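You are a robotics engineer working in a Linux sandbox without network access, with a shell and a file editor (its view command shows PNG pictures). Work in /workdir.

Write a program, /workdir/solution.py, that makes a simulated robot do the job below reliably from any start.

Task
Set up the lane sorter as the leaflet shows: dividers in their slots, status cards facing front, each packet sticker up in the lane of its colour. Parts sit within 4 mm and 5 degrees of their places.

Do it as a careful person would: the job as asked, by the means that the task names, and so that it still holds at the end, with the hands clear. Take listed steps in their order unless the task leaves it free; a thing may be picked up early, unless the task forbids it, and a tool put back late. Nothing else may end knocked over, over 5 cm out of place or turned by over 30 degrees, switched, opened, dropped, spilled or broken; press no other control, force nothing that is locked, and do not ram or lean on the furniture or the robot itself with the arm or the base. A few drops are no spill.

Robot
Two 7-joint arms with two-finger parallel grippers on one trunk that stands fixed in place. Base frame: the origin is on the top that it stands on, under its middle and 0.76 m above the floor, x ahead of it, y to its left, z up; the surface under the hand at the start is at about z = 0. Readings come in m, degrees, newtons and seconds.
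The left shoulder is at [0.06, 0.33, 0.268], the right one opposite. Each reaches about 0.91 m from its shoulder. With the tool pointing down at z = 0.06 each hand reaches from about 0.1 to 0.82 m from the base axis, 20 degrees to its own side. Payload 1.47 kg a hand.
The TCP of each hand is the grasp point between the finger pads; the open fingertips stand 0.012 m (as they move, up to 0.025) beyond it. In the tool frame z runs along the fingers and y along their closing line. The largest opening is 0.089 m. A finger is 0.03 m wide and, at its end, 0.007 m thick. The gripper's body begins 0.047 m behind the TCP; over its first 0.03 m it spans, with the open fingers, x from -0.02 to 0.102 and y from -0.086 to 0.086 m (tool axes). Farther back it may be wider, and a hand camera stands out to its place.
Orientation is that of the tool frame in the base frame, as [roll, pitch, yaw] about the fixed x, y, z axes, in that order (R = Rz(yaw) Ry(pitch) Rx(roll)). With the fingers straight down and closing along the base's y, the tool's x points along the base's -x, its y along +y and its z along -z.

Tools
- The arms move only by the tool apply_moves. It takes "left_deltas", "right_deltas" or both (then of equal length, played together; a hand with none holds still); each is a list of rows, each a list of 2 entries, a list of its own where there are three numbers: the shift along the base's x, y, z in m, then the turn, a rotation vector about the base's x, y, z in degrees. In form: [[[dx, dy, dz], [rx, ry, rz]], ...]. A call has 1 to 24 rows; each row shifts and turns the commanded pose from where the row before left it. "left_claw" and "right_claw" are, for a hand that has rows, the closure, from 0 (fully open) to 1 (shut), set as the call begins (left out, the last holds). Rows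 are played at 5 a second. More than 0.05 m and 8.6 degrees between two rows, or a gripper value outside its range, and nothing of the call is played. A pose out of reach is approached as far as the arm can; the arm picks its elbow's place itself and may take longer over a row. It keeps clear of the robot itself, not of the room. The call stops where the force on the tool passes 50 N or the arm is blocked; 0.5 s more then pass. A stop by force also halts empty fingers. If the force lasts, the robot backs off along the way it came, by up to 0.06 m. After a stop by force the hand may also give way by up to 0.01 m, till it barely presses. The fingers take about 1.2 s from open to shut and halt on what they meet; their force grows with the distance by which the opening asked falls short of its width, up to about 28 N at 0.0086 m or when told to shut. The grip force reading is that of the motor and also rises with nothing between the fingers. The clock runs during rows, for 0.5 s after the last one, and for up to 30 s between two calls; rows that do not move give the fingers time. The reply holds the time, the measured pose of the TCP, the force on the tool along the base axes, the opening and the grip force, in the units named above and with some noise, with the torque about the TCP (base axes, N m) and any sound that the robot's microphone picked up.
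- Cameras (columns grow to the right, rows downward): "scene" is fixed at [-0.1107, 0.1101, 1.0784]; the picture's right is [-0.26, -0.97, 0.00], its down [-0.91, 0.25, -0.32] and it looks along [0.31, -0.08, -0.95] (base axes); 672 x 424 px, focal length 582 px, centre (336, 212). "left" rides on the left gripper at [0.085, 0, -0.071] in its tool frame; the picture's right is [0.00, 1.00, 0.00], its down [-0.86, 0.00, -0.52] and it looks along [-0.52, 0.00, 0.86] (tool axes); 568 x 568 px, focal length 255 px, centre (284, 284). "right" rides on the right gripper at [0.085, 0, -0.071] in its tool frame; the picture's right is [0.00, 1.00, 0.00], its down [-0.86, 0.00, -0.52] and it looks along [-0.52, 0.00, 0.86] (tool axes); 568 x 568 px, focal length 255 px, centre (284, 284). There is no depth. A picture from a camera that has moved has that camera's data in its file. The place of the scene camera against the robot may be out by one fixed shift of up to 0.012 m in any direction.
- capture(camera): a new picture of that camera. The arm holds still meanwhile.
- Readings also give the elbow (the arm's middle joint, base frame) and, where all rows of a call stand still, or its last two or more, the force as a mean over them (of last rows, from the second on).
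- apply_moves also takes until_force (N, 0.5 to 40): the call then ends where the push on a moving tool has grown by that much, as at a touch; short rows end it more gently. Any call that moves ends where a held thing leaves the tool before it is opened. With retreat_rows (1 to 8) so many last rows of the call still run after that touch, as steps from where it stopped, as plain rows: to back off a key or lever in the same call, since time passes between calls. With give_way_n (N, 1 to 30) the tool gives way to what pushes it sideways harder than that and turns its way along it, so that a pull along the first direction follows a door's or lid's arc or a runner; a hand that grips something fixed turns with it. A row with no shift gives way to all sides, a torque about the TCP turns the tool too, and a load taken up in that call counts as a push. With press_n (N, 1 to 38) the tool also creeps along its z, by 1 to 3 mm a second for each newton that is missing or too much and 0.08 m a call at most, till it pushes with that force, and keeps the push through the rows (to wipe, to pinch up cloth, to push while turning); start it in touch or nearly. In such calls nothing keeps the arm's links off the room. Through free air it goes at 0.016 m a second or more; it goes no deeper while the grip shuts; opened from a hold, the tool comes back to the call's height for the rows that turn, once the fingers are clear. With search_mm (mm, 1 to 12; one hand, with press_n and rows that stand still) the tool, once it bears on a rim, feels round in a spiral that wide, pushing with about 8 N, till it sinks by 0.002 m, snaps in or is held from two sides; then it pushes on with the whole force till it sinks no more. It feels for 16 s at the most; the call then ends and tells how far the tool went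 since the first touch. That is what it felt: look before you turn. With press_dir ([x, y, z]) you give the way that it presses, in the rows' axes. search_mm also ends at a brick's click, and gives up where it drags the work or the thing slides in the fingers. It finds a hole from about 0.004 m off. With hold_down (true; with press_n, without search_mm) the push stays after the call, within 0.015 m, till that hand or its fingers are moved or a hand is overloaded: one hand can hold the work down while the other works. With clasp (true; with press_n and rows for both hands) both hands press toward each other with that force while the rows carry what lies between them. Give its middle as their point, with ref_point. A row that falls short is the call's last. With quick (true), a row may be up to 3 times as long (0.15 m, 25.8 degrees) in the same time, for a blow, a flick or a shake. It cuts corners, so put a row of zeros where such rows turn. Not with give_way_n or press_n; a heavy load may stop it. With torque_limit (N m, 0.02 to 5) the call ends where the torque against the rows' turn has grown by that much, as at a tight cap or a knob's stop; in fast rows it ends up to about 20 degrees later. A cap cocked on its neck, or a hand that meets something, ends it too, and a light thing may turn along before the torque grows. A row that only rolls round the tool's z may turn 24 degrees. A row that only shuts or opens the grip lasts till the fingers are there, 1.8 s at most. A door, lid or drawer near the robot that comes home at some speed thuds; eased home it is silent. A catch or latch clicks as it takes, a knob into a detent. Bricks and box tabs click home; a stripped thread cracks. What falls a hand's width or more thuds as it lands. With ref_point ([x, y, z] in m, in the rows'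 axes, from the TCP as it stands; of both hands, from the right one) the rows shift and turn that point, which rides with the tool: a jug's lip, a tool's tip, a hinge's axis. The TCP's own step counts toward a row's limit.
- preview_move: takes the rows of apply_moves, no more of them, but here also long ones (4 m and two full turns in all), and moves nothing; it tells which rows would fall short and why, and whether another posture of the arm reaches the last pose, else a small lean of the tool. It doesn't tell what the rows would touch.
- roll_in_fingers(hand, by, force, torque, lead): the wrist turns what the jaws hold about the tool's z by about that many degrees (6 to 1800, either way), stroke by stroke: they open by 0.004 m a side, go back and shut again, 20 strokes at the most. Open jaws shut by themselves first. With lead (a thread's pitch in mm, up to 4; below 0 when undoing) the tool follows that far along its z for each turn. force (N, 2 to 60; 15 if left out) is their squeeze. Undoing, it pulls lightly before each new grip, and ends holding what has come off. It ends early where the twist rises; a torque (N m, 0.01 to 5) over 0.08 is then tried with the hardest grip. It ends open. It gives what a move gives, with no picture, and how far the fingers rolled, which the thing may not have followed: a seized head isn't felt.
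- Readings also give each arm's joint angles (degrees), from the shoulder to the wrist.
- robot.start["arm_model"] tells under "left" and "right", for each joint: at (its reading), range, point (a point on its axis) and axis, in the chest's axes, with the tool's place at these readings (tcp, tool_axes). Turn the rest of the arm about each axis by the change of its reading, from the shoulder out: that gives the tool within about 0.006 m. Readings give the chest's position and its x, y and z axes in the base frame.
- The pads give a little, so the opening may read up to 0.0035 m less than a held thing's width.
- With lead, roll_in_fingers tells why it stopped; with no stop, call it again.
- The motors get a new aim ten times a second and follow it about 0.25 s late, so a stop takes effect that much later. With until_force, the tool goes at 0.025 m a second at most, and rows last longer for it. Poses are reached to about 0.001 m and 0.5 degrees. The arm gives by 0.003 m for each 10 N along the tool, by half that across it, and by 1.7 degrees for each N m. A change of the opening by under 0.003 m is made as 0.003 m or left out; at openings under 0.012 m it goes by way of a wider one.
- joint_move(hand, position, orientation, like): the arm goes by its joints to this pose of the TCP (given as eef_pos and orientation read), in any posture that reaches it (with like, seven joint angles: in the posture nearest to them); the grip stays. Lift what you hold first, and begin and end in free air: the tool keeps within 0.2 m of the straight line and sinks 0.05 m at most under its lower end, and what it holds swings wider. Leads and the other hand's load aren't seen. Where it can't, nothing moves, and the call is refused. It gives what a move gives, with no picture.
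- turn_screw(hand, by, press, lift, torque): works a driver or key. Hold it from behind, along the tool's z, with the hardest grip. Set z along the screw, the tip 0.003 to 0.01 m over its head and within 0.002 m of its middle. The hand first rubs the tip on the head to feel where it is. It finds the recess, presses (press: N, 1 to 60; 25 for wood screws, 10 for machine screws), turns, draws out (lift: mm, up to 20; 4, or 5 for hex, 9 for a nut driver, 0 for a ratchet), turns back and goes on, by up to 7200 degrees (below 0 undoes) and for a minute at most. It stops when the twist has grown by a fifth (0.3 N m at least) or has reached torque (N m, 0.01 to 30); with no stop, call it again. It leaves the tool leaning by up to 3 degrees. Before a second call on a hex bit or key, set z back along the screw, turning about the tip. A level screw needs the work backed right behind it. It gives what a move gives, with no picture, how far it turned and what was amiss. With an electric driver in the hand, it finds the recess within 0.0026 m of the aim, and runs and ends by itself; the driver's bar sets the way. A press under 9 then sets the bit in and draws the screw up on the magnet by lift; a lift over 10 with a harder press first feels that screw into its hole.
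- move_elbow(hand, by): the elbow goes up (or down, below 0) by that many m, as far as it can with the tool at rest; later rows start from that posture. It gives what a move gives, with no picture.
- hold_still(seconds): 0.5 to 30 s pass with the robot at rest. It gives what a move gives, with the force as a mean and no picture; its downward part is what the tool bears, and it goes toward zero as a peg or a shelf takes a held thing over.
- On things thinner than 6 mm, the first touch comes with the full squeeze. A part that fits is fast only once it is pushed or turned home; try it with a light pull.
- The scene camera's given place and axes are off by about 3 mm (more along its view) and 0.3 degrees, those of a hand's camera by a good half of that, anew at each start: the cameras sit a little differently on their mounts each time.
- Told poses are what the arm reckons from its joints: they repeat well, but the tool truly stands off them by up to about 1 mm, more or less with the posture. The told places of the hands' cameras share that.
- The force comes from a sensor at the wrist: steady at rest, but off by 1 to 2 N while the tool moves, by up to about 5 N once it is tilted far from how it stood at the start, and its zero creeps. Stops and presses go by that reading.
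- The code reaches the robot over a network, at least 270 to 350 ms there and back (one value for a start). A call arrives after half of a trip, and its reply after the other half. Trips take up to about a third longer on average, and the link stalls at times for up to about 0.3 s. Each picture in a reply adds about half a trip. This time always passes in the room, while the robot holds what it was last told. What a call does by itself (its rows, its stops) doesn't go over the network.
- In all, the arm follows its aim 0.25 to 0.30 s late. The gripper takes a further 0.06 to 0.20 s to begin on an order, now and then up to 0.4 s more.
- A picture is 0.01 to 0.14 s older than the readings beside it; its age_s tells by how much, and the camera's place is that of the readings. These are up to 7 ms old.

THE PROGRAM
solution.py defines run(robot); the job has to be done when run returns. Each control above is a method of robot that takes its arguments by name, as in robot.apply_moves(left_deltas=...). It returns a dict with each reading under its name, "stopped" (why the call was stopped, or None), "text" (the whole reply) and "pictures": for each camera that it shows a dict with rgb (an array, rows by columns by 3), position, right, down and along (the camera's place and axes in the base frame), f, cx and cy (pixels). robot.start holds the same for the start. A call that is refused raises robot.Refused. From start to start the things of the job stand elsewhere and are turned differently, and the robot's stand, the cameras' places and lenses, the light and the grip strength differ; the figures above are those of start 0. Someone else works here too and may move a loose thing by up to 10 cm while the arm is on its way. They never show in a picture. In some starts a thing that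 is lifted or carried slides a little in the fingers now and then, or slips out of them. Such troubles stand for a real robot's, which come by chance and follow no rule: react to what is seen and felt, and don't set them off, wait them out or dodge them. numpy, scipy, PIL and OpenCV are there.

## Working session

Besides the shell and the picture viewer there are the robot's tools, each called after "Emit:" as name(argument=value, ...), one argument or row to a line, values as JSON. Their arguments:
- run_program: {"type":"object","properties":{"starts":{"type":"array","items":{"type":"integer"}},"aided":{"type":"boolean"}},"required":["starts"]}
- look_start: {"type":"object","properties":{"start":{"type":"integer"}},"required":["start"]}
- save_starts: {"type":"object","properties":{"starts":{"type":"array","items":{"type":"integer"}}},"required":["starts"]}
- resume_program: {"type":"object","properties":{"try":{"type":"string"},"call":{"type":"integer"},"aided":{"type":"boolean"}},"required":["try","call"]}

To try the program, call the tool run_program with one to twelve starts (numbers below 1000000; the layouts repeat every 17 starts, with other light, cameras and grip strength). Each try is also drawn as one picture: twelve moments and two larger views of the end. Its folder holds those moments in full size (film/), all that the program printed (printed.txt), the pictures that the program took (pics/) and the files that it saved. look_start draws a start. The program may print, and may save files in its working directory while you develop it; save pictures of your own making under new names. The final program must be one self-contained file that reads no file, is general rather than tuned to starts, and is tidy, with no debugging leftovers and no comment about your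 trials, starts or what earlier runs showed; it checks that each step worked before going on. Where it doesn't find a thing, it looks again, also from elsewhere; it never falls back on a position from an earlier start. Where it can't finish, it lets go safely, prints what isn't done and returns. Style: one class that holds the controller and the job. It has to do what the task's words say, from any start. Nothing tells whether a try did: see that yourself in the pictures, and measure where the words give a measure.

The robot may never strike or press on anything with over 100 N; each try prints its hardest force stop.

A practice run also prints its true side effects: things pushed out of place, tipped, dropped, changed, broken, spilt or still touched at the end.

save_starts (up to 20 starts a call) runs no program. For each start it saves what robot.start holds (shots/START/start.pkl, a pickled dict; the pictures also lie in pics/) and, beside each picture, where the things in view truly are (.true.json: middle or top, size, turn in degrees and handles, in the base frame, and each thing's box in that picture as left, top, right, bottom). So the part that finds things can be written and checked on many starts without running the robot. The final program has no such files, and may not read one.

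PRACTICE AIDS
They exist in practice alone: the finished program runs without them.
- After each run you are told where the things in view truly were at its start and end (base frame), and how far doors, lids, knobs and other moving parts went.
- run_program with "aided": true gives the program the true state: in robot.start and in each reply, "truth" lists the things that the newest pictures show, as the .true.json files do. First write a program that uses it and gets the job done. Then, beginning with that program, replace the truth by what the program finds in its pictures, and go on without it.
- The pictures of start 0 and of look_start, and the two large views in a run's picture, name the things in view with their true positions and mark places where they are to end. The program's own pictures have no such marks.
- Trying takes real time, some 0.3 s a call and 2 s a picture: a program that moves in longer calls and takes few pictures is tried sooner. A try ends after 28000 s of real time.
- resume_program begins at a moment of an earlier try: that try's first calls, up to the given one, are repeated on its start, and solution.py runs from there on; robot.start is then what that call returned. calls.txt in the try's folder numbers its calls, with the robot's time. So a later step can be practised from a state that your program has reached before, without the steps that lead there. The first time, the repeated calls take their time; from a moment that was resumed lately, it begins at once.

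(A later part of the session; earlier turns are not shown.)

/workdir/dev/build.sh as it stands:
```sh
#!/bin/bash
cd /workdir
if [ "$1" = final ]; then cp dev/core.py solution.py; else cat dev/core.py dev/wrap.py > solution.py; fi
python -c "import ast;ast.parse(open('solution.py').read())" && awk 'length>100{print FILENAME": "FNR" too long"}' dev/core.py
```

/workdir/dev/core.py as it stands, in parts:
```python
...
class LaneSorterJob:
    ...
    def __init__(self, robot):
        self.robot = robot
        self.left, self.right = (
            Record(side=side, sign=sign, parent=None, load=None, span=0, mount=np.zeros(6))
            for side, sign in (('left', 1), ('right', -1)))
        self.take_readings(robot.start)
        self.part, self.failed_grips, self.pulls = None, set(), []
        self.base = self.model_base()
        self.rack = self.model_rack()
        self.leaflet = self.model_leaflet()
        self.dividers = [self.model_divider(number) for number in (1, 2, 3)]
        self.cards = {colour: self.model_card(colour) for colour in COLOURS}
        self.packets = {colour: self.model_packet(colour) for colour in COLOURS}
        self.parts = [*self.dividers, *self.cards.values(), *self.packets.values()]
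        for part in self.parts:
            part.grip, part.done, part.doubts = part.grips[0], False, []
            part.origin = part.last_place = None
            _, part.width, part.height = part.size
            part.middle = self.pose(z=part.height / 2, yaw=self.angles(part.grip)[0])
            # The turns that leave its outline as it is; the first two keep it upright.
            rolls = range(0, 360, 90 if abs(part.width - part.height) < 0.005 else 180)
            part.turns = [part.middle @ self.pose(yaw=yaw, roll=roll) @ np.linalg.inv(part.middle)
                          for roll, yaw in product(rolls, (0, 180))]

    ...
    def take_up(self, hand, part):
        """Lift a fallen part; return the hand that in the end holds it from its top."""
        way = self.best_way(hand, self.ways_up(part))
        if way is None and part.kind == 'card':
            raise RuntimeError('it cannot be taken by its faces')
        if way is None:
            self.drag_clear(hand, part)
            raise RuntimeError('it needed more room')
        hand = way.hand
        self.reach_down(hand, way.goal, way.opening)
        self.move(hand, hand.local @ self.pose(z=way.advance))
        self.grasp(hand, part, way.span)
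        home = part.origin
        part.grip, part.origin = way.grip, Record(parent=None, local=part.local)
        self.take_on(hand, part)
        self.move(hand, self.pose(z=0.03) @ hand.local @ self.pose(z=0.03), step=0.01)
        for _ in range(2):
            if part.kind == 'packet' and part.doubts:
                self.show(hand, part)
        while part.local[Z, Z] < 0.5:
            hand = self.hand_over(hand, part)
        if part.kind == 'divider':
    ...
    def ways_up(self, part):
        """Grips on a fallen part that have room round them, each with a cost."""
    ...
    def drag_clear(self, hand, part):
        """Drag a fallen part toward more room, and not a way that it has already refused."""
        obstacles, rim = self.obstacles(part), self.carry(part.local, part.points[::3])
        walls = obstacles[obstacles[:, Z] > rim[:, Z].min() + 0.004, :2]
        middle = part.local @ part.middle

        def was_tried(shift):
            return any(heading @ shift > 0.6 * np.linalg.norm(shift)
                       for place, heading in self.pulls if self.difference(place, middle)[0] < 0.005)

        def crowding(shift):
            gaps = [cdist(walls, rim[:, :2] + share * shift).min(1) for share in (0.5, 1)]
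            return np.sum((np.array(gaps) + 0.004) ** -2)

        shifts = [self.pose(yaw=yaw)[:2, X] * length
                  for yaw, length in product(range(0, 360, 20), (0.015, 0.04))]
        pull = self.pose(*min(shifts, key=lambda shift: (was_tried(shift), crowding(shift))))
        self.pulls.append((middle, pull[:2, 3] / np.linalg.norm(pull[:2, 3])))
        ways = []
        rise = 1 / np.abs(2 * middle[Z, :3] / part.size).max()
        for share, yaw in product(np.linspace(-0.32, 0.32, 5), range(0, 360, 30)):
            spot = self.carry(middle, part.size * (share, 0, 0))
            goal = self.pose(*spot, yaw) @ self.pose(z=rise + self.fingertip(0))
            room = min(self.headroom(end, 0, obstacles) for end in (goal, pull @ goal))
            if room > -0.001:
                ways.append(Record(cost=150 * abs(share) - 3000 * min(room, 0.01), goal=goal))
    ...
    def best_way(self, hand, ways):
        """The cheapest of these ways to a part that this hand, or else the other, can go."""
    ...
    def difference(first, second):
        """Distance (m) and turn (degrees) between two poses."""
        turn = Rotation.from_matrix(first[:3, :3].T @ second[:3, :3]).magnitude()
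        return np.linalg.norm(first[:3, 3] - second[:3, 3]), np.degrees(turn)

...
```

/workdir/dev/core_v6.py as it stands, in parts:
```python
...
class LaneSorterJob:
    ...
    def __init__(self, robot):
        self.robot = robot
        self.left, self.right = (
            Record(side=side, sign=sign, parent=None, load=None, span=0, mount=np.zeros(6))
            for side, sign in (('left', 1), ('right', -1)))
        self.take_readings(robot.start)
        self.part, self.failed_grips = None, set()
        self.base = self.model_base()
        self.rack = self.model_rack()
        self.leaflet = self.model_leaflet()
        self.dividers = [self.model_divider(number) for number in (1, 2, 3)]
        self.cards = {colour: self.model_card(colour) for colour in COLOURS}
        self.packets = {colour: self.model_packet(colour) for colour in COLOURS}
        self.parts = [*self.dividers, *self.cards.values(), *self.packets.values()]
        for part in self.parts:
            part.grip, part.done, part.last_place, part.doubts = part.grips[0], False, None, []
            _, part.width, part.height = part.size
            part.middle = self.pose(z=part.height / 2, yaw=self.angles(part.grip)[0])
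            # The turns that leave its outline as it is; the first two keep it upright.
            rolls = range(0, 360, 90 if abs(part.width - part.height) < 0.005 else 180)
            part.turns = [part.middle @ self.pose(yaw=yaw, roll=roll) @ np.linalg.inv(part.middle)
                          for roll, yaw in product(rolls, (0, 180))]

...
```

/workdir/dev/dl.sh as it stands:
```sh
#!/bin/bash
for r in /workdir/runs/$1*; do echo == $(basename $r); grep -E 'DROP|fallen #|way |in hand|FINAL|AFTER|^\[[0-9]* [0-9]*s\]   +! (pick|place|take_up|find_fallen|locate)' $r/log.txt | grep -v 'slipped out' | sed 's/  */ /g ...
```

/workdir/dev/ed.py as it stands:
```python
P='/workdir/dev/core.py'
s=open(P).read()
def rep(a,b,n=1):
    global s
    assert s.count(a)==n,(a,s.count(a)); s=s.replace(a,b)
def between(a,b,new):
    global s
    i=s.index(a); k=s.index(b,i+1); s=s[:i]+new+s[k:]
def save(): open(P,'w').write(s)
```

```bash
cd /workdir; dev/dl.sh 043_start6 | head -14; grep -A12 "way [0-9]* ('" runs/043_start6/log.txt | sed 's/  */ /g' | cut -c1-200 | grep -v fit | head -24; echo; dev/dl.sh 043_start14 | tail -32 | head -22;  dev/dl.sh 043_start11 | head -20; grep -B3 "! .*slipped" runs/043_start11/log.txt | sed 's/  */ /g' | cut -c1-170 | grep -v fit | head -30
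```

```text
== 043_start6
[66] DROP divider 1 0.58
[101] fallen #18 0.63 [-37.3 -12. 22.5] [ 80.8 0. -83.3] err [-0.4 0.4 -0.8]
[113] fallen #21 0.62 [-37.4 -11.6 22.6] [ 81.2 0. -82.5] err [-0.2 0.3 -0.5]
[115] way 12 ('left', 'open', 79, array([ 170., -115., 32.]), array([86., 0., 7.]))
[126] ! take_up the grip missed
[164] fallen #30 0.64 [-36.5 -12. 16.1] [81.3 0. 90. ] err [0.6 0.1 1.4]
[176] fallen #33 0.63 [-36.4 -11.7 16.3] [81.4 -0. 90. ] err [1. 0.3 1.4]
[178] way 3 ('left', 'open', 75, array([177., -14., 27.]), array([-94., -0., 0.]))
[189] ! take_up the grip missed
[224] fallen #42 0.67 [-36.9 -12.1 15.6] [81.6 0. 90. ] err [ 0.3 -0.4 1. ]
[236] fallen #45 0.65 [-36.3 -11.7 15.9] [81.5 -0. 90. ] err [ 0.8 -0.1 1.2]
[238] way 3 ('left', 'open', 75, array([176., -14., 27.]), array([-94., 0., -0.]))
[249] ! take_up the grip missed
[115 176s] way 12 ('left', 'open', 79, array([ 170., -115., 32.]), array([86., 0., 7.]))
[117 188s] go l [ 260. -116. 220. 86. 0. 7.] off [-0.4 0.3 0.2] gap 88.7 F [-0.7 -0.4 -0.4] q [ 37 8 28 110 3 68 -31] ez 0.55 [11 26] 
[118 190s] go l [ 190. -116. 220. 86. 0. 7.] off [ 0. -0.5 0.3] gap 88.7 F [-0.7 -0.7 -0.2] q [ 40 2 31 116 7 65 -26] ez 0.56 [ 8 27] 
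[119 191s] go l [ 190. -116. 181. 86. 0. 7.] off [ 0.4 0.2 -0.2] gap 78.9 F [-0.6 -0.4 0.1] q [ 40 5 31 120 5 59 -25] ez 0.56 [ 9 26] 
[121 199s] go l [ 170. -115. 32. 86. 0. 7.] off [-0.5 -1.6 6.5] gap 79.2 F [-1.1 -0.5 0.4] q [ 45 21 29 128 -4 36 -18] ez 0.53 [14 20] stopped in row 6 (left hand): the force on the tool changed by as
[122 200s] go l [ 170. -116. 42. 86. 0. 8.] off [-0.5 0.9 -0.3] gap 78.9 F [-0.7 -0.6 0.2] q [ 45 20 29 129 -4 36 -18] ez 0.53 [14 21] 
[123 202s] go l [ 170. -115. 42. 86. 0. 7.] off [-2.2 -1. 3.6] gap 54.4 F [-5.4 2.9 9. ] q [ 44 20 30 128 -3 37 -19] ez 0.53 [14 21] 
[124 204s] go l [ 168. -116. 46. 86. 0. 8.] off [ 0.4 -0.1 0.1] gap 78.9 F [-0.7 -0.5 -0.2] q [ 44 20 30 128 -3 37 -20] ez 0.53 [14 21] 
[126 205s] ! take_up the grip missed
[126 205s] > put_back left
[126 205s] > put_back right
[126 205s] > seek left rack
[128 208s] go l [ 168. -116. 220. 86. 0. 8.] off [ 1.6 0.8 -3.1] gap 78.9 F [-0.7 -0.1 0.1] q [ 40 0 33 118 7 64 -24] ez 0.56 [ 7 27] 
--
[178 286s] way 3 ('left', 'open', 75, array([177., -14., 27.]), array([-94., -0., 0.]))
[180 300s] go l [260. -14. 220. -94. -0. 0.] off [-0.9 -0.9 0.2] gap 88.7 F [-0.2 -0.4 0.6] q [ 145 -51 -67 128 -46 81 -175] ez 0.47 [26 41] 
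[181 302s] go l [177. -14. 220. -94. -0. 0.] off [ 0. 0.4 -0.1] gap 88.7 F [-0.4 -0.2 0.5] q [ 147 -50 -60 135 -42 79 -166] ez 0.48 [25 40] 
[182 303s] go l [177. -14. 177. -94. -0. 0.] off [-0.3 -0. -0.3] gap 74.8 F [-0.4 0.2 0.8] q [ 148 -49 -66 139 -46 73 -164] ez 0.48 [25 39] 
[184 311s] go l [177. -14. 27. -94. -0. 0.] off [-0.3 -0.2 10.8] gap 74.8 F [-0.2 0.1 1.3] q [ 163 -44 -96 146 -63 51 -157] ez 0.47 [27 34] stopped in row 6 (left hand): the force on the tool changed 
[185 312s] go l [176. -14. 40. -93. 0. 0.] off [-0.1 0.1 -0.3] gap 74.8 F [-0.4 0.4 0.5] q [ 162 -44 -95 146 -63 51 -157] ez 0.47 [27 34] 
[186 314s] go l [176. -14. 40. -93. 0. 0.] off [ 0. -0.2 0. ] gap 52.9 F [-0.5 0. 0.3] q [ 162 -44 -95 146 -63 51 -157] ez 0.47 [27 34] 
[187 315s] go l [176. -14. 40. -93. -0. 0.] off [0. 0.1 0. ] gap 74.8 F [-0.5 0. 0.4] q [ 162 -44 -95 146 -63 51 -157] ez 0.47 [27 34] 
[189 316s] ! take_up the grip missed
[189 316s] > put_back left

[670] ! take_up it needed more room
[703] fallen #117 0.66 [-31. 66.7 23.5] [-163.4 -6.2 83. ] err [-0.5 -0.5 0. ]
[703] way 0 None
[705] way 42 ('left', 'open', 0, array([ 308., -100., 49.]), array([120., 0., 0.]))
[713] ! take_up it needed more room
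[746] fallen #125 0.69 [-65.8 51.9 27.9] [-162.8 -8.6 85.7] err [0.4 0.8 0.7]
[746] way 0 None
[748] way 40 ('left', 'open', 0, array([316., -90., 50.]), array([120., 0., 0.]))
[756] ! take_up it needed more room
[789] fallen #133 0.69 [-64.3 56.4 27.6] [-159.7 -8.9 83.6] err [-0.5 0.7 -0.3]
[789] way 0 None
[791] way 39 ('left', 'open', 0, array([337., -82., 53.]), array([120., 0., 0.]))
[799] ! take_up it needed more room
[832] fallen #141 0.70 [-94.6 55.2 28.9] [-178.4 0. 90. ] err [-0.4 -0.1 0.2]
[834] way 12 ('left', 'open', 79, array([415., -59., 38.]), array([-164., 0., -0.]))
[844] ! take_up the grip missed
[878] fallen #150 0.71 [-94.5 55.3 28.5] [-178.7 8.7 90. ] err [ 0.5 -0.5 0.5]
[880] way 12 ('left', 'open', 79, array([416., -59., 30.]), array([-164., -9., 0.]))
[889] ! take_up the grip missed
[923] fallen #159 0.71 [-94.6 55.1 28.2] [-178.7 9.6 90. ] err [ 0.5 -0.7 0.5]
[925] way 9 ('left', 'open', 79, array([400., -64., 32.]), array([-164., -10., -0.]))
[934] ! take_up the grip missed
== 043_start11
[149] fallen #28 0.64 [ -32.3 -108.9 57. ] [-0.1 11.4 25.1] err [ 1. -0.8 0.6]
[177] way 42 ('right', 'open', 17, array([ 249., -170., 92.]), array([-153., -11., -25.]))
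[224] fallen #36 0.74 [-33. -77.2 32.8] [-7.2 7. 71.8] err [-0.1 -0.3 0.1]
[226] way 15 ('left', 'open', 79, array([ 221., -127., 44.]), array([ 20., 7., -18.]))
[253] in hand err [ 1.2 -0.6 0.2] 179.8
[292] fallen #47 0.62 [-159.3 -40.2 16.9] [ 6.8 -10.7 90. ] err [-0. 0.9 0.6]
[304] fallen #50 0.64 [-159.7 -39.7 15.5] [ 7.1 -10.5 90. ] err [-0.2 -0.5 0.2]
[323] way 30 ('right', 'open', 75, array([ 147., -122., 35.]), array([-146., 11., 0.]))
[351] in hand err [-0. 0.2 -0.7] 0.4
[389] DROP divider 2 0.78
[423] fallen #67 0.70 [-33.7 124.1 24.2] [-31.1 4.7 84.6] err [ 0.1 0.2 -0.1]
[435] fallen #70 0.64 [-33.3 123.6 24.1] [-31.1 5. 84.9] err [ 0.8 0.2 -0. ]
[437] way 6 ('left', 'open', 75, array([147., 56., 35.]), array([-4., 5., -5.]))
[464] in hand err [ 1.6 -0.6 0.4] 179.8
[503] DROP divider 3 0.74
[539] fallen #87 0.66 [-0.4 91. 15. ] [140.1 0. 90. ] err [-0.2 -1. -0.3]
[551] fallen #90 0.70 [ 0.2 91.4 14.6] [139.9 -0. -90. ] err [-0.2 1.4 -0.1]
[553] way 12 ('left', 'open', 79, array([157., 49., 24.]), array([-13., 0., -0.]))
[580] in hand err [-0.6 0.9 -0.5] -179.7
[86 126s] go l [289. 315. 75. 180. 0. 0.] off [ 0. 0. -0.1] gap 2.7 F [0.1 0.1 0.3] q [ 22 -36 -25 175 -22 41 18] ez 0.53 [-5 40] 
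[87 128s] go l [289. 315. 110. 180. 0. 0.] off [ 0.1 -0.2 0.2] gap 0.0 F [0. 0.1 0.2] q [ 22 -44 -22 172 -20 52 18] ez 0.51 [-8 41] stopped in row 3 (left hand): the held
[87 128s] ! pick it slipped out of the fingers
--
[112 162s] > place left divider 1
[114 164s] go l [288. 314. 220. 180. 0. -0.] off [-0.4 0.4 -0.1] gap 2.7 F [ 0.2 -0.2 -0.3] q [ 24 -54 -16 158 -14 75 18] ez 0.48 [-12 42] 
[115 167s] go l [ 275. -125. 220. 207. 0. 0.] off [ 0.9 -0.8 -0.1] gap 0.0 F [0.2 0.2 0.1] q [ 40 8 26 110 -4 63 95] ez 0.55 [10 25] stopped in row 11 (left hand): the he
[115 167s] ! place it slipped out of the fingers
--
[184 253s] go r [ 261. -179. 150. -153. -11. -25.] off [-0.3 -0.2 -1. ] gap 2.7 F [ 0.7 0. -0.4] q [ -5 -29 22 156 34 72 -28] ez 0.55 [ -3 -30] 
[184 253s] > place right divider 1
[186 255s] go r [ 261. -179. 220. -153. -11. -25.] off [-0.2 -0.1 0.5] gap 0.0 F [0.5 0. 0.1] q [ -5 -35 18 148 30 86 -24] ez 0.54 [ -6 -30] stopped in row 2 (right hand)
[186 255s] ! place it slipped out of the fingers
--
[253 367s] in hand err [ 1.2 -0.6 0.2] 179.8
[253 367s] > place right divider 1
[255 370s] go r [ 304. -110. 220. -153. 0. 0.] off [ 0.8 -0.7 0.6] gap 0.0 F [1. 0.1 0.3] q [ -4 -37 40 143 24 68 -6] ez 0.53 [ -8 -28] stopped in row 7 (right hand): the
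[255 370s] ! place it slipped out of the fingers
```

```bash
cd /workdir/dev; python - <<'E'
import ed; from ed import *
between("        middle = part.local @ part.middle\n\n        def was_tried","        def crowding","""        middle = part.local @ part.middle

        def was_tried(shift):
            return any(heading @ shift > 0.6 * np.linalg.norm(shift) for heading in part.lie.pulls)

""")
rep("self.pulls.append((middle, pull[:2, 3] / np.linalg.norm(pull[:2, 3])))","part.lie.pulls.append(pull[:2, 3] / np.linalg.norm(pull[:2, 3]))")
rep("self.part, self.failed_grips, self.pulls = None, set(), []","self.part, self.failed_grips = None, set()")
rep("part.origin = part.last_place = None","part.origin = part.last_place = part.lie = None")
rep("""        way = self.best_way(hand, self.ways_up(part))
        if way is None and part.kind == 'card':
            raise RuntimeError('it cannot be taken by its faces')
        if way is None:
            self.drag_clear(hand, part)
            raise RuntimeError('it needed more room')
        hand = way.hand
""","""        middle = part.local @ part.middle
        if part.lie is None or self.difference(part.lie.middle, middle)[0] > 0.005:
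            part.lie = Record(middle=middle, grips=0, pulls=[])
        way = self.best_way(hand, self.ways_up(part))
        if way is None and part.kind == 'card':
            raise RuntimeError('it cannot be taken by its faces')
        if way is None or (part.lie.grips > len(part.lie.pulls) and part.kind != 'card'):
            self.drag_clear(hand, part)
            raise RuntimeError('it needed more room')
        hand = way.hand
        part.lie.grips += 1
""")
rep("""        home = part.origin
        part.grip, part.origin = way.grip,""","""        home, part.lie = part.origin, None
        part.grip, part.origin = way.grip,""")
save()
E
./build.sh; rm -f ../runs/042*/shots.pkl ../runs/043*/shots.pkl; cat sum.py
```

```text
import sys,re,glob,collections,numpy as np
for r in sorted(glob.glob(f'/workdir/runs/{sys.argv[1]}*')):
    L=open(r+'/log.txt').read().split('\n'); print('==',r.split('/')[-1])
    A=collections.defaultdict(list); ctx=''; insearch=False
    for l in L:
        if '> search' in l: insearch=True; best=[]
        m=re.search(r'fit #(\d+) (.*?) (\d\.\d\d) d',l)
        if m:
            k=m[2].split()[-1] if 'divider' not in m[2] else 'divider'
            if insearch: best.append((float(m[3]),k,m[1]))
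            else: A[k].append((float(m[3]),m[1]))
        if '< search' in l: insearch=False; b=max(best); A['s:'+b[1]].append((b[0],b[2]))
    print('  low:',*[k+' '+','.join(f'{a:.2f}#{i}' for a,i in sorted(v)[:2])+';' for k,v in A.items()])
    ez=[float(x) for l in L for x in re.findall(r'ez (\d\.\d+)',l)]
    print('  min elbow',min(ez),'postures',sum('> change_posture' in l for l in L),'heard',[re.search(r'\[(\d+)',l)[1]+l.split('heard')[1][:12] for l in L if 'heard' in l])
    for l in L:
        if 'FINAL' in l:
            E=re.findall(r'(\w\w):\[(.*?)\] (\S+)',l); print('  final',*[f"{n}:{np.linalg.norm([float(x) for x in v.split()]):.1f}/{abs(float(t)):.0f}" for n,v,t in E])
```

Emit:
run_program(
  starts=[100,101,102,103,104,105,106,107,108,109,110,111],
  aided=true,
)

```text
start 100: the program ran to its end; ended at 618 s after 457 calls; force stops 0; side effects: none; picture: runs/044_start100/film.png
truly, at the start (base frame, m): lane sorter base middle [0.224, 0.056, 0.053], turned -109.0 degrees; short lane divider middle [0.322, 0.504, 0.042], turned -89.0 degrees; short lane divider middle [0.323, 0.459, 0.042], turned -89.0 degrees; short lane divider middle [0.323, 0.414, 0.042], turned -89.0 degrees; yellow status card middle [0.299, 0.341, 0.039], turned -89.0 degrees; blue status card middle [0.399, 0.342, 0.039], turned -89.0 degrees; green status card middle [0.249, 0.34, 0.039], turned -89.0 degrees; red status card middle [0.349, 0.341, 0.039], turned -89.0 degrees; yellow-stickered packet middle [0.39, -0.34, 0.024], turned -95.0 degrees; blue-stickered packet middle [0.242, -0.242, 0.02], turned -95.0 degrees; green-stickered packet middle [0.235, -0.327, 0.022], turned -95.0 degrees; red-stickered packet middle [0.397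, -0.254, 0.027], turned -95.0 degrees; lane sorter leaflet middle [0.539, 0.055, 0.133], turned -90.0 degrees; left end divider middle [0.495, 0.594, 0.045], turned -91.0 degrees; divider rack middle [0.323, 0.409, 0.014], turned -89.0 degrees; status card middle [0.652, 0.478, 0.033], turned -91.0 degrees
truly, at the end (base frame, m): lane sorter base middle [0.224, 0.056, 0.053], turned -109.0 degrees; short lane divider middle [0.254, 0.146, 0.047], turned -109.0 degrees; short lane divider middle [0.223, 0.056, 0.047], turned -109.0 degrees; short lane divider middle [0.192, -0.034, 0.047], turned -109.0 degrees; yellow status card middle [0.35, 0.162, 0.105], turned -109.0 degrees; blue status card middle [0.319, 0.073, 0.105], turned -109.0 degrees; green status card middle [0.288, -0.017, 0.105], turned -109.0 degrees; red status card middle [0.257, -0.106, 0.105], turned -109.0 degrees; yellow-stickered packet middle [0.27, 0.191, 0.034], turned -109.0 degrees; blue-stickered packet middle [0.239, 0.101, 0.03], turned -109.0 degrees; green-stickered packet middle [0.208, 0.011, 0.032], turned -109.0 degrees; red-stickered packet middle [0.177, -0.078, 0.037], turned -110.0 degrees; status card middle [0.238, -0.485, 0.033], turned -90.0 degrees; in-progress sign stand middle [0.299, -0.485, 0.026], turned -90.0 degrees; status card middle [0.438, -0.485, 0.033], turned -90.0 degrees; divider rack middle [0.322, 0.409, 0.014], turned -89.0 degrees
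Lanes from left to right: yellow, blue, green, red
The lane sorter is set up.

start 101: the program ran to its end; ended at 638 s after 479 calls; force stops 0; side effects: none; picture: runs/044_start101/film.png
truly, at the start (base frame, m): lane sorter base middle [0.223, 0.013, 0.053], turned -67.0 degrees; short lane divider middle [0.34, 0.455, 0.042], turned -90.0 degrees; short lane divider middle [0.34, 0.41, 0.042], turned -90.0 degrees; short lane divider middle [0.34, 0.365, 0.042], turned -90.0 degrees; yellow status card middle [0.315, 0.292, 0.039], turned -90.0 degrees; blue status card middle [0.415, 0.292, 0.039], turned -90.0 degrees; green status card middle [0.265, 0.292, 0.039], turned -90.0 degrees; red status card middle [0.365, 0.292, 0.039], turned -90.0 degrees; yellow-stickered packet middle [0.465, -0.386, 0.024], turned -92.0 degrees; blue-stickered packet middle [0.313, -0.294, 0.02], turned -92.0 degrees; green-stickered packet middle [0.309, -0.38, 0.022], turned -92.0 degrees; red-stickered packet middle [0.468, -0.3, 0.027], turned -92.0 degrees; lane sorter leaflet middle [0.576, 0.007, 0.133], turned -83.0 degrees; divider rack middle [0.34, 0.36, 0.014], turned -90.0 degrees; status card middle [0.652, 0.428, 0.033], turned -91.0 degrees; left end divider middle [0.495, 0.544, 0.045], turned -91.0 degrees
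truly, at the end (base frame, m): lane sorter base middle [0.223, 0.013, 0.053], turned -67.0 degrees; short lane divider middle [0.185, 0.1, 0.047], turned -67.0 degrees; short lane divider middle [0.223, 0.014, 0.047], turned -67.0 degrees; short lane divider middle [0.259, -0.074, 0.047], turned -67.0 degrees; yellow status card middle [0.244, 0.178, 0.105], turned -67.0 degrees; blue status card middle [0.282, 0.091, 0.105], turned -67.0 degrees; green status card middle [0.318, 0.003, 0.105], turned -67.0 degrees; red status card middle [0.356, -0.085, 0.105], turned -67.0 degrees; yellow-stickered packet middle [0.165, 0.145, 0.034], turned -67.0 degrees; blue-stickered packet middle [0.203, 0.057, 0.03], turned -67.0 degrees; green-stickered packet middle [0.24, -0.03, 0.032], turned -67.0 degrees; red-stickered packet middle [0.278, -0.117, 0.037], turned -67.0 degrees; status card middle [0.238, -0.535, 0.033], turned -90.0 degrees; in-progress sign stand middle [0.299, -0.535, 0.026], turned -90.0 degrees; status card middle [0.438, -0.535, 0.033], turned -90.0 degrees; tall carton middle [0.367, 0.795, 0.143], turned -97.0 degrees
Lanes from left to right: yellow, blue, green, red
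The blue card: it slipped out of the fingers.
The lane sorter is set up.

start 102: the program ran to its end; ended at 693 s after 498 calls; force stops 0; side effects: none; picture: runs/044_start102/film.png
truly, at the start (base frame, m): lane sorter base middle [0.199, -0.021, 0.053], turned -92.0 degrees; short lane divider middle [0.301, 0.411, 0.042], turned -90.0 degrees; short lane divider middle [0.3, 0.366, 0.042], turned -90.0 degrees; short lane divider middle [0.3, 0.321, 0.042], turned -90.0 degrees; yellow status card middle [0.275, 0.248, 0.039], turned -90.0 degrees; blue status card middle [0.375, 0.247, 0.039], turned -90.0 degrees; green status card middle [0.225, 0.248, 0.039], turned -90.0 degrees; red status card middle [0.325, 0.247, 0.039], turned -90.0 degrees; yellow-stickered packet middle [0.404, -0.418, 0.024], turned -83.0 degrees; blue-stickered packet middle [0.238, -0.353, 0.02], turned -83.0 degrees; green-stickered packet middle [0.249, -0.438, 0.022], turned -83.0 degrees; red-stickered packet middle [0.393, -0.333, 0.027], turned -83.0 degrees; lane sorter leaflet middle [0.504, -0.038, 0.133], turned -92.0 degrees; divider rack middle [0.3, 0.316, 0.014], turned -90.0 degrees; status card middle [0.602, 0.378, 0.033], turned -91.0 degrees; left end divider middle [0.445, 0.494, 0.045], turned -91.0 degrees
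truly, at the end (base frame, m): lane sorter base middle [0.199, -0.021, 0.053], turned -92.0 degrees; short lane divider middle [0.201, 0.073, 0.047], turned -92.0 degrees; short lane divider middle [0.197, -0.021, 0.047], turned -92.0 degrees; short lane divider middle [0.196, -0.117, 0.047], turned -92.0 degrees; yellow status card middle [0.288, 0.119, 0.105], turned -92.0 degrees; blue status card middle [0.285, 0.023, 0.105], turned -92.0 degrees; green status card middle [0.282, -0.072, 0.105], turned -92.0 degrees; red status card middle [0.278, -0.167, 0.105], turned -92.0 degrees; yellow-stickered packet middle [0.204, 0.121, 0.034], turned -92.0 degrees; blue-stickered packet middle [0.2, 0.026, 0.03], turned -92.0 degrees; green-stickered packet middle [0.197, -0.069, 0.032], turned -92.0 degrees; red-stickered packet middle [0.195, -0.164, 0.037], turned -92.0 degrees; tall carton middle [0.317, 0.745, 0.143], turned -97.0 degrees; status card middle [0.388, -0.585, 0.033], turned -90.0 degrees; status card middle [0.188, -0.585, 0.033], turned -90.0 degrees; left end divider middle [0.445, 0.494, 0.045], turned -91.0 degrees
Lanes from left to right: yellow, blue, green, red
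The yellow card did not come to rest in its seat; lifting it again.
The red card: it slipped out of the fingers.
The lane sorter is set up.

start 103: the program ran to its end; ended at 631 s after 458 calls; force stops 0; side effects: none; picture: runs/044_start103/film.png
truly, at the start (base frame, m): lane sorter base middle [0.241, -0.033, 0.053], turned -101.0 degrees; short lane divider middle [0.257, 0.411, 0.042], turned -89.0 degrees; short lane divider middle [0.258, 0.366, 0.042], turned -89.0 degrees; short lane divider middle [0.258, 0.321, 0.042], turned -89.0 degrees; yellow status card middle [0.234, 0.248, 0.039], turned -89.0 degrees; blue status card middle [0.334, 0.249, 0.039], turned -89.0 degrees; green status card middle [0.184, 0.248, 0.039], turned -89.0 degrees; red status card middle [0.284, 0.249, 0.039], turned -89.0 degrees; yellow-stickered packet middle [0.403, -0.432, 0.024], turned -91.0 degrees; blue-stickered packet middle [0.249, -0.342, 0.02], turned -91.0 degrees; green-stickered packet middle [0.247, -0.428, 0.022], turned -91.0 degrees; red-stickered packet middle [0.405, -0.346, 0.027], turned -91.0 degrees; lane sorter leaflet middle [0.513, -0.041, 0.133], turned -93.0 degrees; divider rack middle [0.258, 0.316, 0.014], turned -89.0 degrees; packet tray middle [0.326, -0.387, 0.007], turned -91.0 degrees; crumpled green bag middle [0.74, -0.334, 0.03], turned -104.0 degrees
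truly, at the end (base frame, m): lane sorter base middle [0.241, -0.033, 0.053], turned -101.0 degrees; short lane divider middle [0.26, 0.06, 0.047], turned -101.0 degrees; short lane divider middle [0.24, -0.033, 0.047], turned -101.0 degrees; short lane divider middle [0.222, -0.126, 0.047], turned -101.0 degrees; yellow status card middle [0.351, 0.091, 0.105], turned -101.0 degrees; blue status card middle [0.333, -0.002, 0.105], turned -101.0 degrees; green status card middle [0.315, -0.095, 0.105], turned -101.0 degrees; red status card middle [0.297, -0.189, 0.105], turned -101.0 degrees; yellow-stickered packet middle [0.266, 0.107, 0.034], turned -101.0 degrees; blue-stickered packet middle [0.248, 0.014, 0.03], turned -101.0 degrees; green-stickered packet middle [0.231, -0.08, 0.032], turned -101.0 degrees; red-stickered packet middle [0.212, -0.173, 0.037], turned -101.0 degrees; tall carton middle [0.317, 0.745, 0.143], turned -97.0 degrees; status card middle [0.388, -0.585, 0.033], turned -90.0 degrees; status card middle [0.188, -0.585, 0.033], turned -90.0 degrees; left end divider middle [0.445, 0.494, 0.045], turned -91.0 degrees
Lanes from left to right: yellow, blue, green, red
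The lane sorter is set up.

start 104: the program ran to its end; ended at 630 s after 445 calls; force stops 0; side effects: none; picture: runs/044_start104/film.png
truly, at the start (base frame, m): lane sorter base middle [0.278, -0.149, 0.053], turned -83.0 degrees; short lane divider middle [0.273, 0.308, 0.042], turned -91.0 degrees; short lane divider middle [0.273, 0.263, 0.042], turned -91.0 degrees; short lane divider middle [0.272, 0.218, 0.042], turned -91.0 degrees; yellow status card middle [0.246, 0.145, 0.039], turned -91.0 degrees; blue status card middle [0.346, 0.144, 0.039], turned -91.0 degrees; green status card middle [0.196, 0.146, 0.039], turned -91.0 degrees; red status card middle [0.296, 0.144, 0.039], turned -91.0 degrees; yellow-stickered packet middle [0.457, -0.522, 0.024], turned -87.0 degrees; blue-stickered packet middle [0.297, -0.444, 0.02], turned -87.0 degrees; green-stickered packet middle [0.301, -0.53, 0.022], turned -87.0 degrees; red-stickered packet middle [0.452, -0.436, 0.027], turned -87.0 degrees; lane sorter leaflet middle [0.526, -0.122, 0.133], turned -95.0 degrees; packet tray middle [0.377, -0.483, 0.007], turned -87.0 degrees; divider rack middle [0.272, 0.213, 0.014], turned -91.0 degrees; crumpled green bag middle [0.74, -0.434, 0.03], turned -104.0 degrees
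truly, at the end (base frame, m): lane sorter base middle [0.278, -0.149, 0.053], turned -83.0 degrees; short lane divider middle [0.266, -0.055, 0.047], turned -83.0 degrees; short lane divider middle [0.276, -0.149, 0.047], turned -83.0 degrees; short lane divider middle [0.288, -0.243, 0.047], turned -83.0 degrees; yellow status card middle [0.344, 0.004, 0.105], turned -83.0 degrees; blue status card middle [0.356, -0.091, 0.105], turned -83.0 degrees; green status card middle [0.368, -0.185, 0.105], turned -83.0 degrees; red status card middle [0.38, -0.279, 0.105], turned -83.0 degrees; yellow-stickered packet middle [0.26, -0.008, 0.034], turned -83.0 degrees; blue-stickered packet middle [0.271, -0.102, 0.03], turned -83.0 degrees; green-stickered packet middle [0.284, -0.197, 0.032], turned -83.0 degrees; red-stickered packet middle [0.295, -0.291, 0.037], turned -83.0 degrees; tall carton middle [0.317, 0.645, 0.143], turned -97.0 degrees; packet tray middle [0.377, -0.483, 0.007], turned -87.0 degrees; left end divider middle [0.445, 0.394, 0.045], turned -91.0 degrees; status card middle [0.388, -0.685, 0.033], turned -90.0 degrees
Lanes from left to right: yellow, blue, green, red
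The lane sorter is set up.

start 105: the program ran to its end; ended at 675 s after 465 calls; force stops 0; side effects: none; picture: runs/044_start105/film.png
truly, at the start (base frame, m): lane sorter base middle [0.314, 0.071, 0.053], turned -85.0 degrees; short lane divider middle [0.34, 0.505, 0.042], turned -90.0 degrees; short lane divider middle [0.34, 0.46, 0.042], turned -90.0 degrees; short lane divider middle [0.34, 0.415, 0.042], turned -90.0 degrees; yellow status card middle [0.315, 0.342, 0.039], turned -90.0 degrees; blue status card middle [0.415, 0.342, 0.039], turned -90.0 degrees; green status card middle [0.265, 0.342, 0.039], turned -90.0 degrees; red status card middle [0.365, 0.342, 0.039], turned -90.0 degrees; yellow-stickered packet middle [0.462, -0.339, 0.024], turned -97.0 degrees; blue-stickered packet middle [0.318, -0.235, 0.02], turned -97.0 degrees; green-stickered packet middle [0.308, -0.321, 0.022], turned -97.0 degrees; red-stickered packet middle [0.473, -0.254, 0.027], turned -97.0 degrees; lane sorter leaflet middle [0.549, 0.065, 0.133], turned -88.0 degrees; left end divider middle [0.495, 0.594, 0.045], turned -91.0 degrees; divider rack middle [0.34, 0.41, 0.014], turned -90.0 degrees; status card middle [0.652, 0.478, 0.033], turned -91.0 degrees
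truly, at the end (base frame, m): lane sorter base middle [0.314, 0.071, 0.053], turned -85.0 degrees; short lane divider middle [0.305, 0.165, 0.047], turned -85.0 degrees; short lane divider middle [0.313, 0.071, 0.047], turned -85.0 degrees; short lane divider middle [0.321, -0.024, 0.047], turned -85.0 degrees; yellow status card middle [0.386, 0.22, 0.105], turned -85.0 degrees; blue status card middle [0.394, 0.125, 0.105], turned -85.0 degrees; green status card middle [0.402, 0.031, 0.105], turned -85.0 degrees; red status card middle [0.411, -0.064, 0.105], turned -85.0 degrees; yellow-stickered packet middle [0.301, 0.213, 0.034], turned -85.0 degrees; blue-stickered packet middle [0.308, 0.117, 0.03], turned -85.0 degrees; green-stickered packet middle [0.317, 0.023, 0.032], turned -85.0 degrees; red-stickered packet middle [0.325, -0.071, 0.037], turned -85.0 degrees; status card middle [0.238, -0.485, 0.033], turned -90.0 degrees; in-progress sign stand middle [0.299, -0.485, 0.026], turned -90.0 degrees; status card middle [0.438, -0.485, 0.033], turned -90.0 degrees; divider rack middle [0.346, 0.41, 0.014], turned -89.0 degrees
Lanes from left to right: yellow, blue, green, red
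The red card: it slipped out of the fingers.
The lane sorter is set up.

start 106: the program ran to its end; ended at 631 s after 445 calls; force stops 0; side effects: none; picture: runs/044_start106/film.png
truly, at the start (base frame, m): lane sorter base middle [0.259, -0.1, 0.053], turned -81.0 degrees; short lane divider middle [0.381, 0.358, 0.042], turned -91.0 degrees; short lane divider middle [0.38, 0.313, 0.042], turned -91.0 degrees; short lane divider middle [0.38, 0.268, 0.042], turned -91.0 degrees; yellow status card middle [0.353, 0.196, 0.039], turned -91.0 degrees; blue status card middle [0.453, 0.194, 0.039], turned -91.0 degrees; green status card middle [0.303, 0.196, 0.039], turned -91.0 degrees; red status card middle [0.403, 0.195, 0.039], turned -91.0 degrees; yellow-stickered packet middle [0.484, -0.472, 0.024], turned -90.0 degrees; blue-stickered packet middle [0.329, -0.385, 0.02], turned -90.0 degrees; green-stickered packet middle [0.328, -0.471, 0.022], turned -90.0 degrees; red-stickered packet middle [0.485, -0.386, 0.027], turned -90.0 degrees; lane sorter leaflet middle [0.571, -0.093, 0.133], turned -92.0 degrees; divider rack middle [0.38, 0.263, 0.014], turned -91.0 degrees; packet tray middle [0.407, -0.428, 0.007], turned -90.0 degrees; status card middle [0.652, 0.328, 0.033], turned -91.0 degrees
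truly, at the end (base frame, m): lane sorter base middle [0.259, -0.1, 0.053], turned -81.0 degrees; short lane divider middle [0.243, -0.006, 0.047], turned -81.0 degrees; short lane divider middle [0.257, -0.1, 0.047], turned -81.0 degrees; short lane divider middle [0.272, -0.194, 0.047], turned -81.0 degrees; yellow status card middle [0.32, 0.054, 0.105], turned -81.0 degrees; blue status card middle [0.334, -0.04, 0.105], turned -82.0 degrees; green status card middle [0.349, -0.134, 0.105], turned -81.0 degrees; red status card middle [0.364, -0.229, 0.105], turned -81.0 degrees; yellow-stickered packet middle [0.236, 0.042, 0.034], turned -81.0 degrees; blue-stickered packet middle [0.25, -0.052, 0.03], turned -81.0 degrees; green-stickered packet middle [0.264, -0.146, 0.032], turned -81.0 degrees; red-stickered packet middle [0.279, -0.241, 0.037], turned -82.0 degrees; tall carton middle [0.367, 0.695, 0.143], turned -97.0 degrees; status card middle [0.238, -0.635, 0.033], turned -90.0 degrees; in-progress sign stand middle [0.299, -0.635, 0.026], turned -90.0 degrees; status card middle [0.438, -0.635, 0.033], turned -90.0 degrees
Lanes from left to right: yellow, blue, green, red
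The lane sorter is set up.

start 107: the program ran to its end; ended at 615 s after 473 calls; force stops 0; side effects: none; picture: runs/044_start107/film.png
truly, at the start (base frame, m): lane sorter base middle [0.359, 0.014, 0.053], turned -98.0 degrees; short lane divider middle [0.34, 0.455, 0.042], turned -90.0 degrees; short lane divider middle [0.34, 0.41, 0.042], turned -90.0 degrees; short lane divider middle [0.34, 0.365, 0.042], turned -90.0 degrees; yellow status card middle [0.315, 0.292, 0.039], turned -90.0 degrees; blue status card middle [0.415, 0.292, 0.039], turned -90.0 degrees; green status card middle [0.265, 0.292, 0.039], turned -90.0 degrees; red status card middle [0.365, 0.292, 0.039], turned -90.0 degrees; yellow-stickered packet middle [0.465, -0.353, 0.024], turned -90.0 degrees; blue-stickered packet middle [0.309, -0.268, 0.02], turned -90.0 degrees; green-stickered packet middle [0.309, -0.354, 0.022], turned -90.0 degrees; red-stickered packet middle [0.465, -0.267, 0.027], turned -90.0 degrees; lane sorter leaflet middle [0.598, 0.031, 0.133], turned -90.0 degrees; divider rack middle [0.34, 0.36, 0.014], turned -90.0 degrees; packet tray middle [0.387, -0.311, 0.007], turned -90.0 degrees; status card middle [0.652, 0.428, 0.033], turned -91.0 degrees
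truly, at the end (base frame, m): lane sorter base middle [0.359, 0.014, 0.053], turned -98.0 degrees; short lane divider middle [0.371, 0.108, 0.047], turned -98.0 degrees; short lane divider middle [0.358, 0.014, 0.047], turned -98.0 degrees; short lane divider middle [0.346, -0.08, 0.047], turned -98.0 degrees; yellow status card middle [0.461, 0.144, 0.105], turned -98.0 degrees; blue status card middle [0.448, 0.049, 0.105], turned -97.0 degrees; green status card middle [0.435, -0.043, 0.105], turned -98.0 degrees; red status card middle [0.423, -0.138, 0.105], turned -98.0 degrees; yellow-stickered packet middle [0.376, 0.155, 0.034], turned -98.0 degrees; blue-stickered packet middle [0.364, 0.061, 0.03], turned -97.0 degrees; green-stickered packet middle [0.35, -0.033, 0.032], turned -98.0 degrees; red-stickered packet middle [0.338, -0.128, 0.037], turned -98.0 degrees; status card middle [0.238, -0.535, 0.033], turned -90.0 degrees; in-progress sign stand middle [0.299, -0.535, 0.026], turned -90.0 degrees; status card middle [0.438, -0.535, 0.033], turned -90.0 degrees; divider rack middle [0.336, 0.36, 0.014], turned -90.0 degrees
Lanes from left to right: yellow, blue, green, red
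The green card does not sit right yet.
The lane sorter is set up.

start 108: the program ran to its end; ended at 697 s after 521 calls; force stops 0; side effects: none; picture: runs/044_start108/film.png
truly, at the start (base frame, m): lane sorter base middle [0.209, -0.049, 0.053], turned -85.0 degrees; short lane divider middle [0.29, 0.405, 0.042], turned -90.0 degrees; short lane divider middle [0.29, 0.36, 0.042], turned -90.0 degrees; short lane divider middle [0.29, 0.315, 0.042], turned -90.0 degrees; yellow status card middle [0.265, 0.242, 0.039], turned -90.0 degrees; blue status card middle [0.365, 0.242, 0.039], turned -90.0 degrees; green status card middle [0.215, 0.242, 0.039], turned -90.0 degrees; red status card middle [0.315, 0.242, 0.039], turned -90.0 degrees; yellow-stickered packet middle [0.408, -0.428, 0.024], turned -88.0 degrees; blue-stickered packet middle [0.249, -0.349, 0.02], turned -88.0 degrees; green-stickered packet middle [0.252, -0.435, 0.022], turned -88.0 degrees; red-stickered packet middle [0.405, -0.342, 0.027], turned -88.0 degrees; lane sorter leaflet middle [0.522, -0.031, 0.133], turned -89.0 degrees; status card middle [0.602, 0.378, 0.033], turned -91.0 degrees; divider rack middle [0.29, 0.31, 0.014], turned -90.0 degrees; left end divider middle [0.445, 0.494, 0.045], turned -91.0 degrees
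truly, at the end (base frame, m): lane sorter base middle [0.209, -0.049, 0.053], turned -85.0 degrees; short lane divider middle [0.201, 0.045, 0.047], turned -85.0 degrees; short lane divider middle [0.209, -0.049, 0.047], turned -85.0 degrees; short lane divider middle [0.216, -0.144, 0.047], turned -85.0 degrees; yellow status card middle [0.281, 0.101, 0.105], turned -85.0 degrees; blue status card middle [0.288, 0.006, 0.105], turned -85.0 degrees; green status card middle [0.296, -0.089, 0.105], turned -85.0 degrees; red status card middle [0.304, -0.184, 0.105], turned -85.0 degrees; yellow-stickered packet middle [0.196, 0.093, 0.034], turned -85.0 degrees; blue-stickered packet middle [0.205, -0.002, 0.03], turned -85.0 degrees; green-stickered packet middle [0.213, -0.097, 0.032], turned -85.0 degrees; red-stickered packet middle [0.221, -0.191, 0.037], turned -85.0 degrees; tall carton middle [0.317, 0.745, 0.143], turned -97.0 degrees; status card middle [0.388, -0.585, 0.033], turned -90.0 degrees; status card middle [0.188, -0.585, 0.033], turned -90.0 degrees; left end divider middle [0.445, 0.494, 0.045], turned -91.0 degrees
Lanes from left to right: yellow, blue, green, red
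The divider 2: it slipped out of the fingers.
The red card did not come to rest in its seat; lifting it again.
The lane sorter is set up.

start 109: the program ran to its end; ended at 588 s after 439 calls; force stops 0; side effects: none; picture: runs/044_start109/film.png
truly, at the start (base frame, m): lane sorter base middle [0.364, -0.039, 0.053], turned -95.0 degrees; short lane divider middle [0.34, 0.405, 0.042], turned -90.0 degrees; short lane divider middle [0.34, 0.36, 0.042], turned -90.0 degrees; short lane divider middle [0.34, 0.315, 0.042], turned -90.0 degrees; yellow status card middle [0.315, 0.242, 0.039], turned -90.0 degrees; blue status card middle [0.415, 0.242, 0.039], turned -90.0 degrees; green status card middle [0.265, 0.242, 0.039], turned -90.0 degrees; red status card middle [0.365, 0.242, 0.039], turned -90.0 degrees; yellow-stickered packet middle [0.428, -0.419, 0.024], turned -81.0 degrees; blue-stickered packet middle [0.261, -0.357, 0.02], turned -81.0 degrees; green-stickered packet middle [0.274, -0.442, 0.022], turned -81.0 degrees; red-stickered packet middle [0.415, -0.333, 0.027], turned -81.0 degrees; divider rack middle [0.34, 0.31, 0.014], turned -90.0 degrees; lane sorter leaflet middle [0.581, -0.03, 0.133], turned -90.0 degrees; status card middle [0.652, 0.378, 0.033], turned -91.0 degrees; left end divider middle [0.495, 0.494, 0.045], turned -91.0 degrees
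truly, at the end (base frame, m): lane sorter base middle [0.364, -0.039, 0.053], turned -95.0 degrees; short lane divider middle [0.371, 0.056, 0.047], turned -95.0 degrees; short lane divider middle [0.363, -0.038, 0.047], turned -95.0 degrees; short lane divider middle [0.354, -0.133, 0.047], turned -95.0 degrees; yellow status card middle [0.458, 0.097, 0.105], turned -94.0 degrees; blue status card middle [0.452, 0.003, 0.105], turned -94.0 degrees; green status card middle [0.444, -0.093, 0.105], turned -95.0 degrees; red status card middle [0.436, -0.187, 0.105], turned -94.0 degrees; yellow-stickered packet middle [0.374, 0.104, 0.034], turned -94.0 degrees; blue-stickered packet middle [0.367, 0.009, 0.03], turned -94.0 degrees; green-stickered packet middle [0.359, -0.085, 0.032], turned -95.0 degrees; red-stickered packet middle [0.351, -0.18, 0.037], turned -95.0 degrees; tall carton middle [0.367, 0.745, 0.143], turned -97.0 degrees; status card middle [0.238, -0.585, 0.033], turned -90.0 degrees; big yellow-taped carton middle [0.602, 0.747, 0.387], turned -102.0 degrees; in-progress sign stand middle [0.299, -0.585, 0.026], turned -90.0 degrees
Lanes from left to right: yellow, blue, green, red
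The lane sorter is set up.

start 110: the program ran to its end; ended at 624 s after 451 calls; force stops 0; side effects: none; picture: runs/044_start110/film.png
truly, at the start (base frame, m): lane sorter base middle [0.265, 0.018, 0.053], turned -136.0 degrees; short lane divider middle [0.34, 0.462, 0.042], turned -90.0 degrees; short lane divider middle [0.34, 0.417, 0.042], turned -90.0 degrees; short lane divider middle [0.34, 0.372, 0.042], turned -90.0 degrees; yellow status card middle [0.316, 0.299, 0.039], turned -90.0 degrees; blue status card middle [0.416, 0.3, 0.039], turned -90.0 degrees; green status card middle [0.266, 0.299, 0.039], turned -90.0 degrees; red status card middle [0.366, 0.3, 0.039], turned -90.0 degrees; yellow-stickered packet middle [0.411, -0.383, 0.024], turned -89.0 degrees; blue-stickered packet middle [0.254, -0.299, 0.02], turned -89.0 degrees; green-stickered packet middle [0.255, -0.385, 0.022], turned -89.0 degrees; red-stickered packet middle [0.41, -0.297, 0.027], turned -89.0 degrees; lane sorter leaflet middle [0.593, 0.002, 0.133], turned -91.0 degrees; divider rack middle [0.34, 0.367, 0.014], turned -90.0 degrees; packet tray middle [0.332, -0.341, 0.007], turned -89.0 degrees; left end divider middle [0.495, 0.544, 0.045], turned -91.0 degrees
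truly, at the end (base frame, m): lane sorter base middle [0.265, 0.018, 0.053], turned -136.0 degrees; short lane divider middle [0.333, 0.084, 0.047], turned -136.0 degrees; short lane divider middle [0.265, 0.018, 0.047], turned -136.0 degrees; short lane divider middle [0.196, -0.047, 0.047], turned -136.0 degrees; yellow status card middle [0.426, 0.056, 0.105], turned -136.0 degrees; blue status card middle [0.358, -0.01, 0.105], turned -136.0 degrees; green status card middle [0.289, -0.075, 0.105], turned -136.0 degrees; red status card middle [0.219, -0.142, 0.105], turned -136.0 degrees; yellow-stickered packet middle [0.366, 0.117, 0.034], turned -136.0 degrees; blue-stickered packet middle [0.297, 0.052, 0.03], turned -136.0 degrees; green-stickered packet middle [0.229, -0.013, 0.032], turned -136.0 degrees; red-stickered packet middle [0.16, -0.078, 0.037], turned -136.0 degrees; status card middle [0.238, -0.535, 0.033], turned -90.0 degrees; in-progress sign stand middle [0.299, -0.535, 0.026], turned -90.0 degrees; status card middle [0.438, -0.535, 0.033], turned -90.0 degrees; tall carton middle [0.367, 0.795, 0.143], turned -97.0 degrees
Lanes from left to right: yellow, blue, green, red
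The lane sorter is set up.

start 111: the program ran to its end; ended at 723 s after 526 calls; force stops 0; side effects: none; picture: runs/044_start111/film.png
truly, at the start (base frame, m): lane sorter base middle [0.271, 0.013, 0.053], turned 124.0 degrees; short lane divider middle [0.34, 0.455, 0.042], turned -90.0 degrees; short lane divider middle [0.34, 0.41, 0.042], turned -90.0 degrees; short lane divider middle [0.34, 0.365, 0.042], turned -90.0 degrees; yellow status card middle [0.315, 0.292, 0.039], turned -90.0 degrees; blue status card middle [0.415, 0.292, 0.039], turned -90.0 degrees; green status card middle [0.265, 0.292, 0.039], turned -90.0 degrees; red status card middle [0.365, 0.292, 0.039], turned -90.0 degrees; yellow-stickered packet middle [0.463, -0.357, 0.024], turned -90.0 degrees; blue-stickered packet middle [0.307, -0.271, 0.02], turned -90.0 degrees; green-stickered packet middle [0.307, -0.357, 0.022], turned -90.0 degrees; red-stickered packet middle [0.463, -0.271, 0.027], turned -90.0 degrees; lane sorter leaflet middle [0.581, 0.035, 0.133], turned -87.0 degrees; divider rack middle [0.34, 0.36, 0.014], turned -90.0 degrees; left end divider middle [0.495, 0.544, 0.045], turned -91.0 degrees; status card middle [0.652, 0.429, 0.033], turned -91.0 degrees
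truly, at the end (base frame, m): lane sorter base middle [0.271, 0.013, 0.053], turned 123.0 degrees; short lane divider middle [0.324, -0.065, 0.047], turned 124.0 degrees; short lane divider middle [0.272, 0.014, 0.047], turned 124.0 degrees; short lane divider middle [0.219, 0.093, 0.047], turned -56.0 degrees; yellow status card middle [0.28, -0.151, 0.105], turned 123.0 degrees; blue status card middle [0.228, -0.072, 0.105], turned 124.0 degrees; green status card middle [0.175, 0.007, 0.105], turned 123.0 degrees; red status card middle [0.123, 0.086, 0.105], turned 123.0 degrees; yellow-stickered packet middle [0.351, -0.105, 0.034], turned 123.0 degrees; blue-stickered packet middle [0.299, -0.025, 0.03], turned 123.0 degrees; green-stickered packet middle [0.247, 0.054, 0.032], turned 123.0 degrees; red-stickered packet middle [0.195, 0.133, 0.037], turned 123.0 degrees; status card middle [0.238, -0.535, 0.033], turned -90.0 degrees; in-progress sign stand middle [0.299, -0.535, 0.026], turned -90.0 degrees; status card middle [0.438, -0.535, 0.033], turned -90.0 degrees; tall carton middle [0.367, 0.795, 0.143], turned -97.0 degrees
Lanes from left to right: yellow, blue, green, red
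The divider 1: it does not stand ready for the left hand.
The divider 1: it does not stand ready for the left hand.
The yellow card did not come to rest in its seat; lifting it again.
The lane sorter is set up.
```

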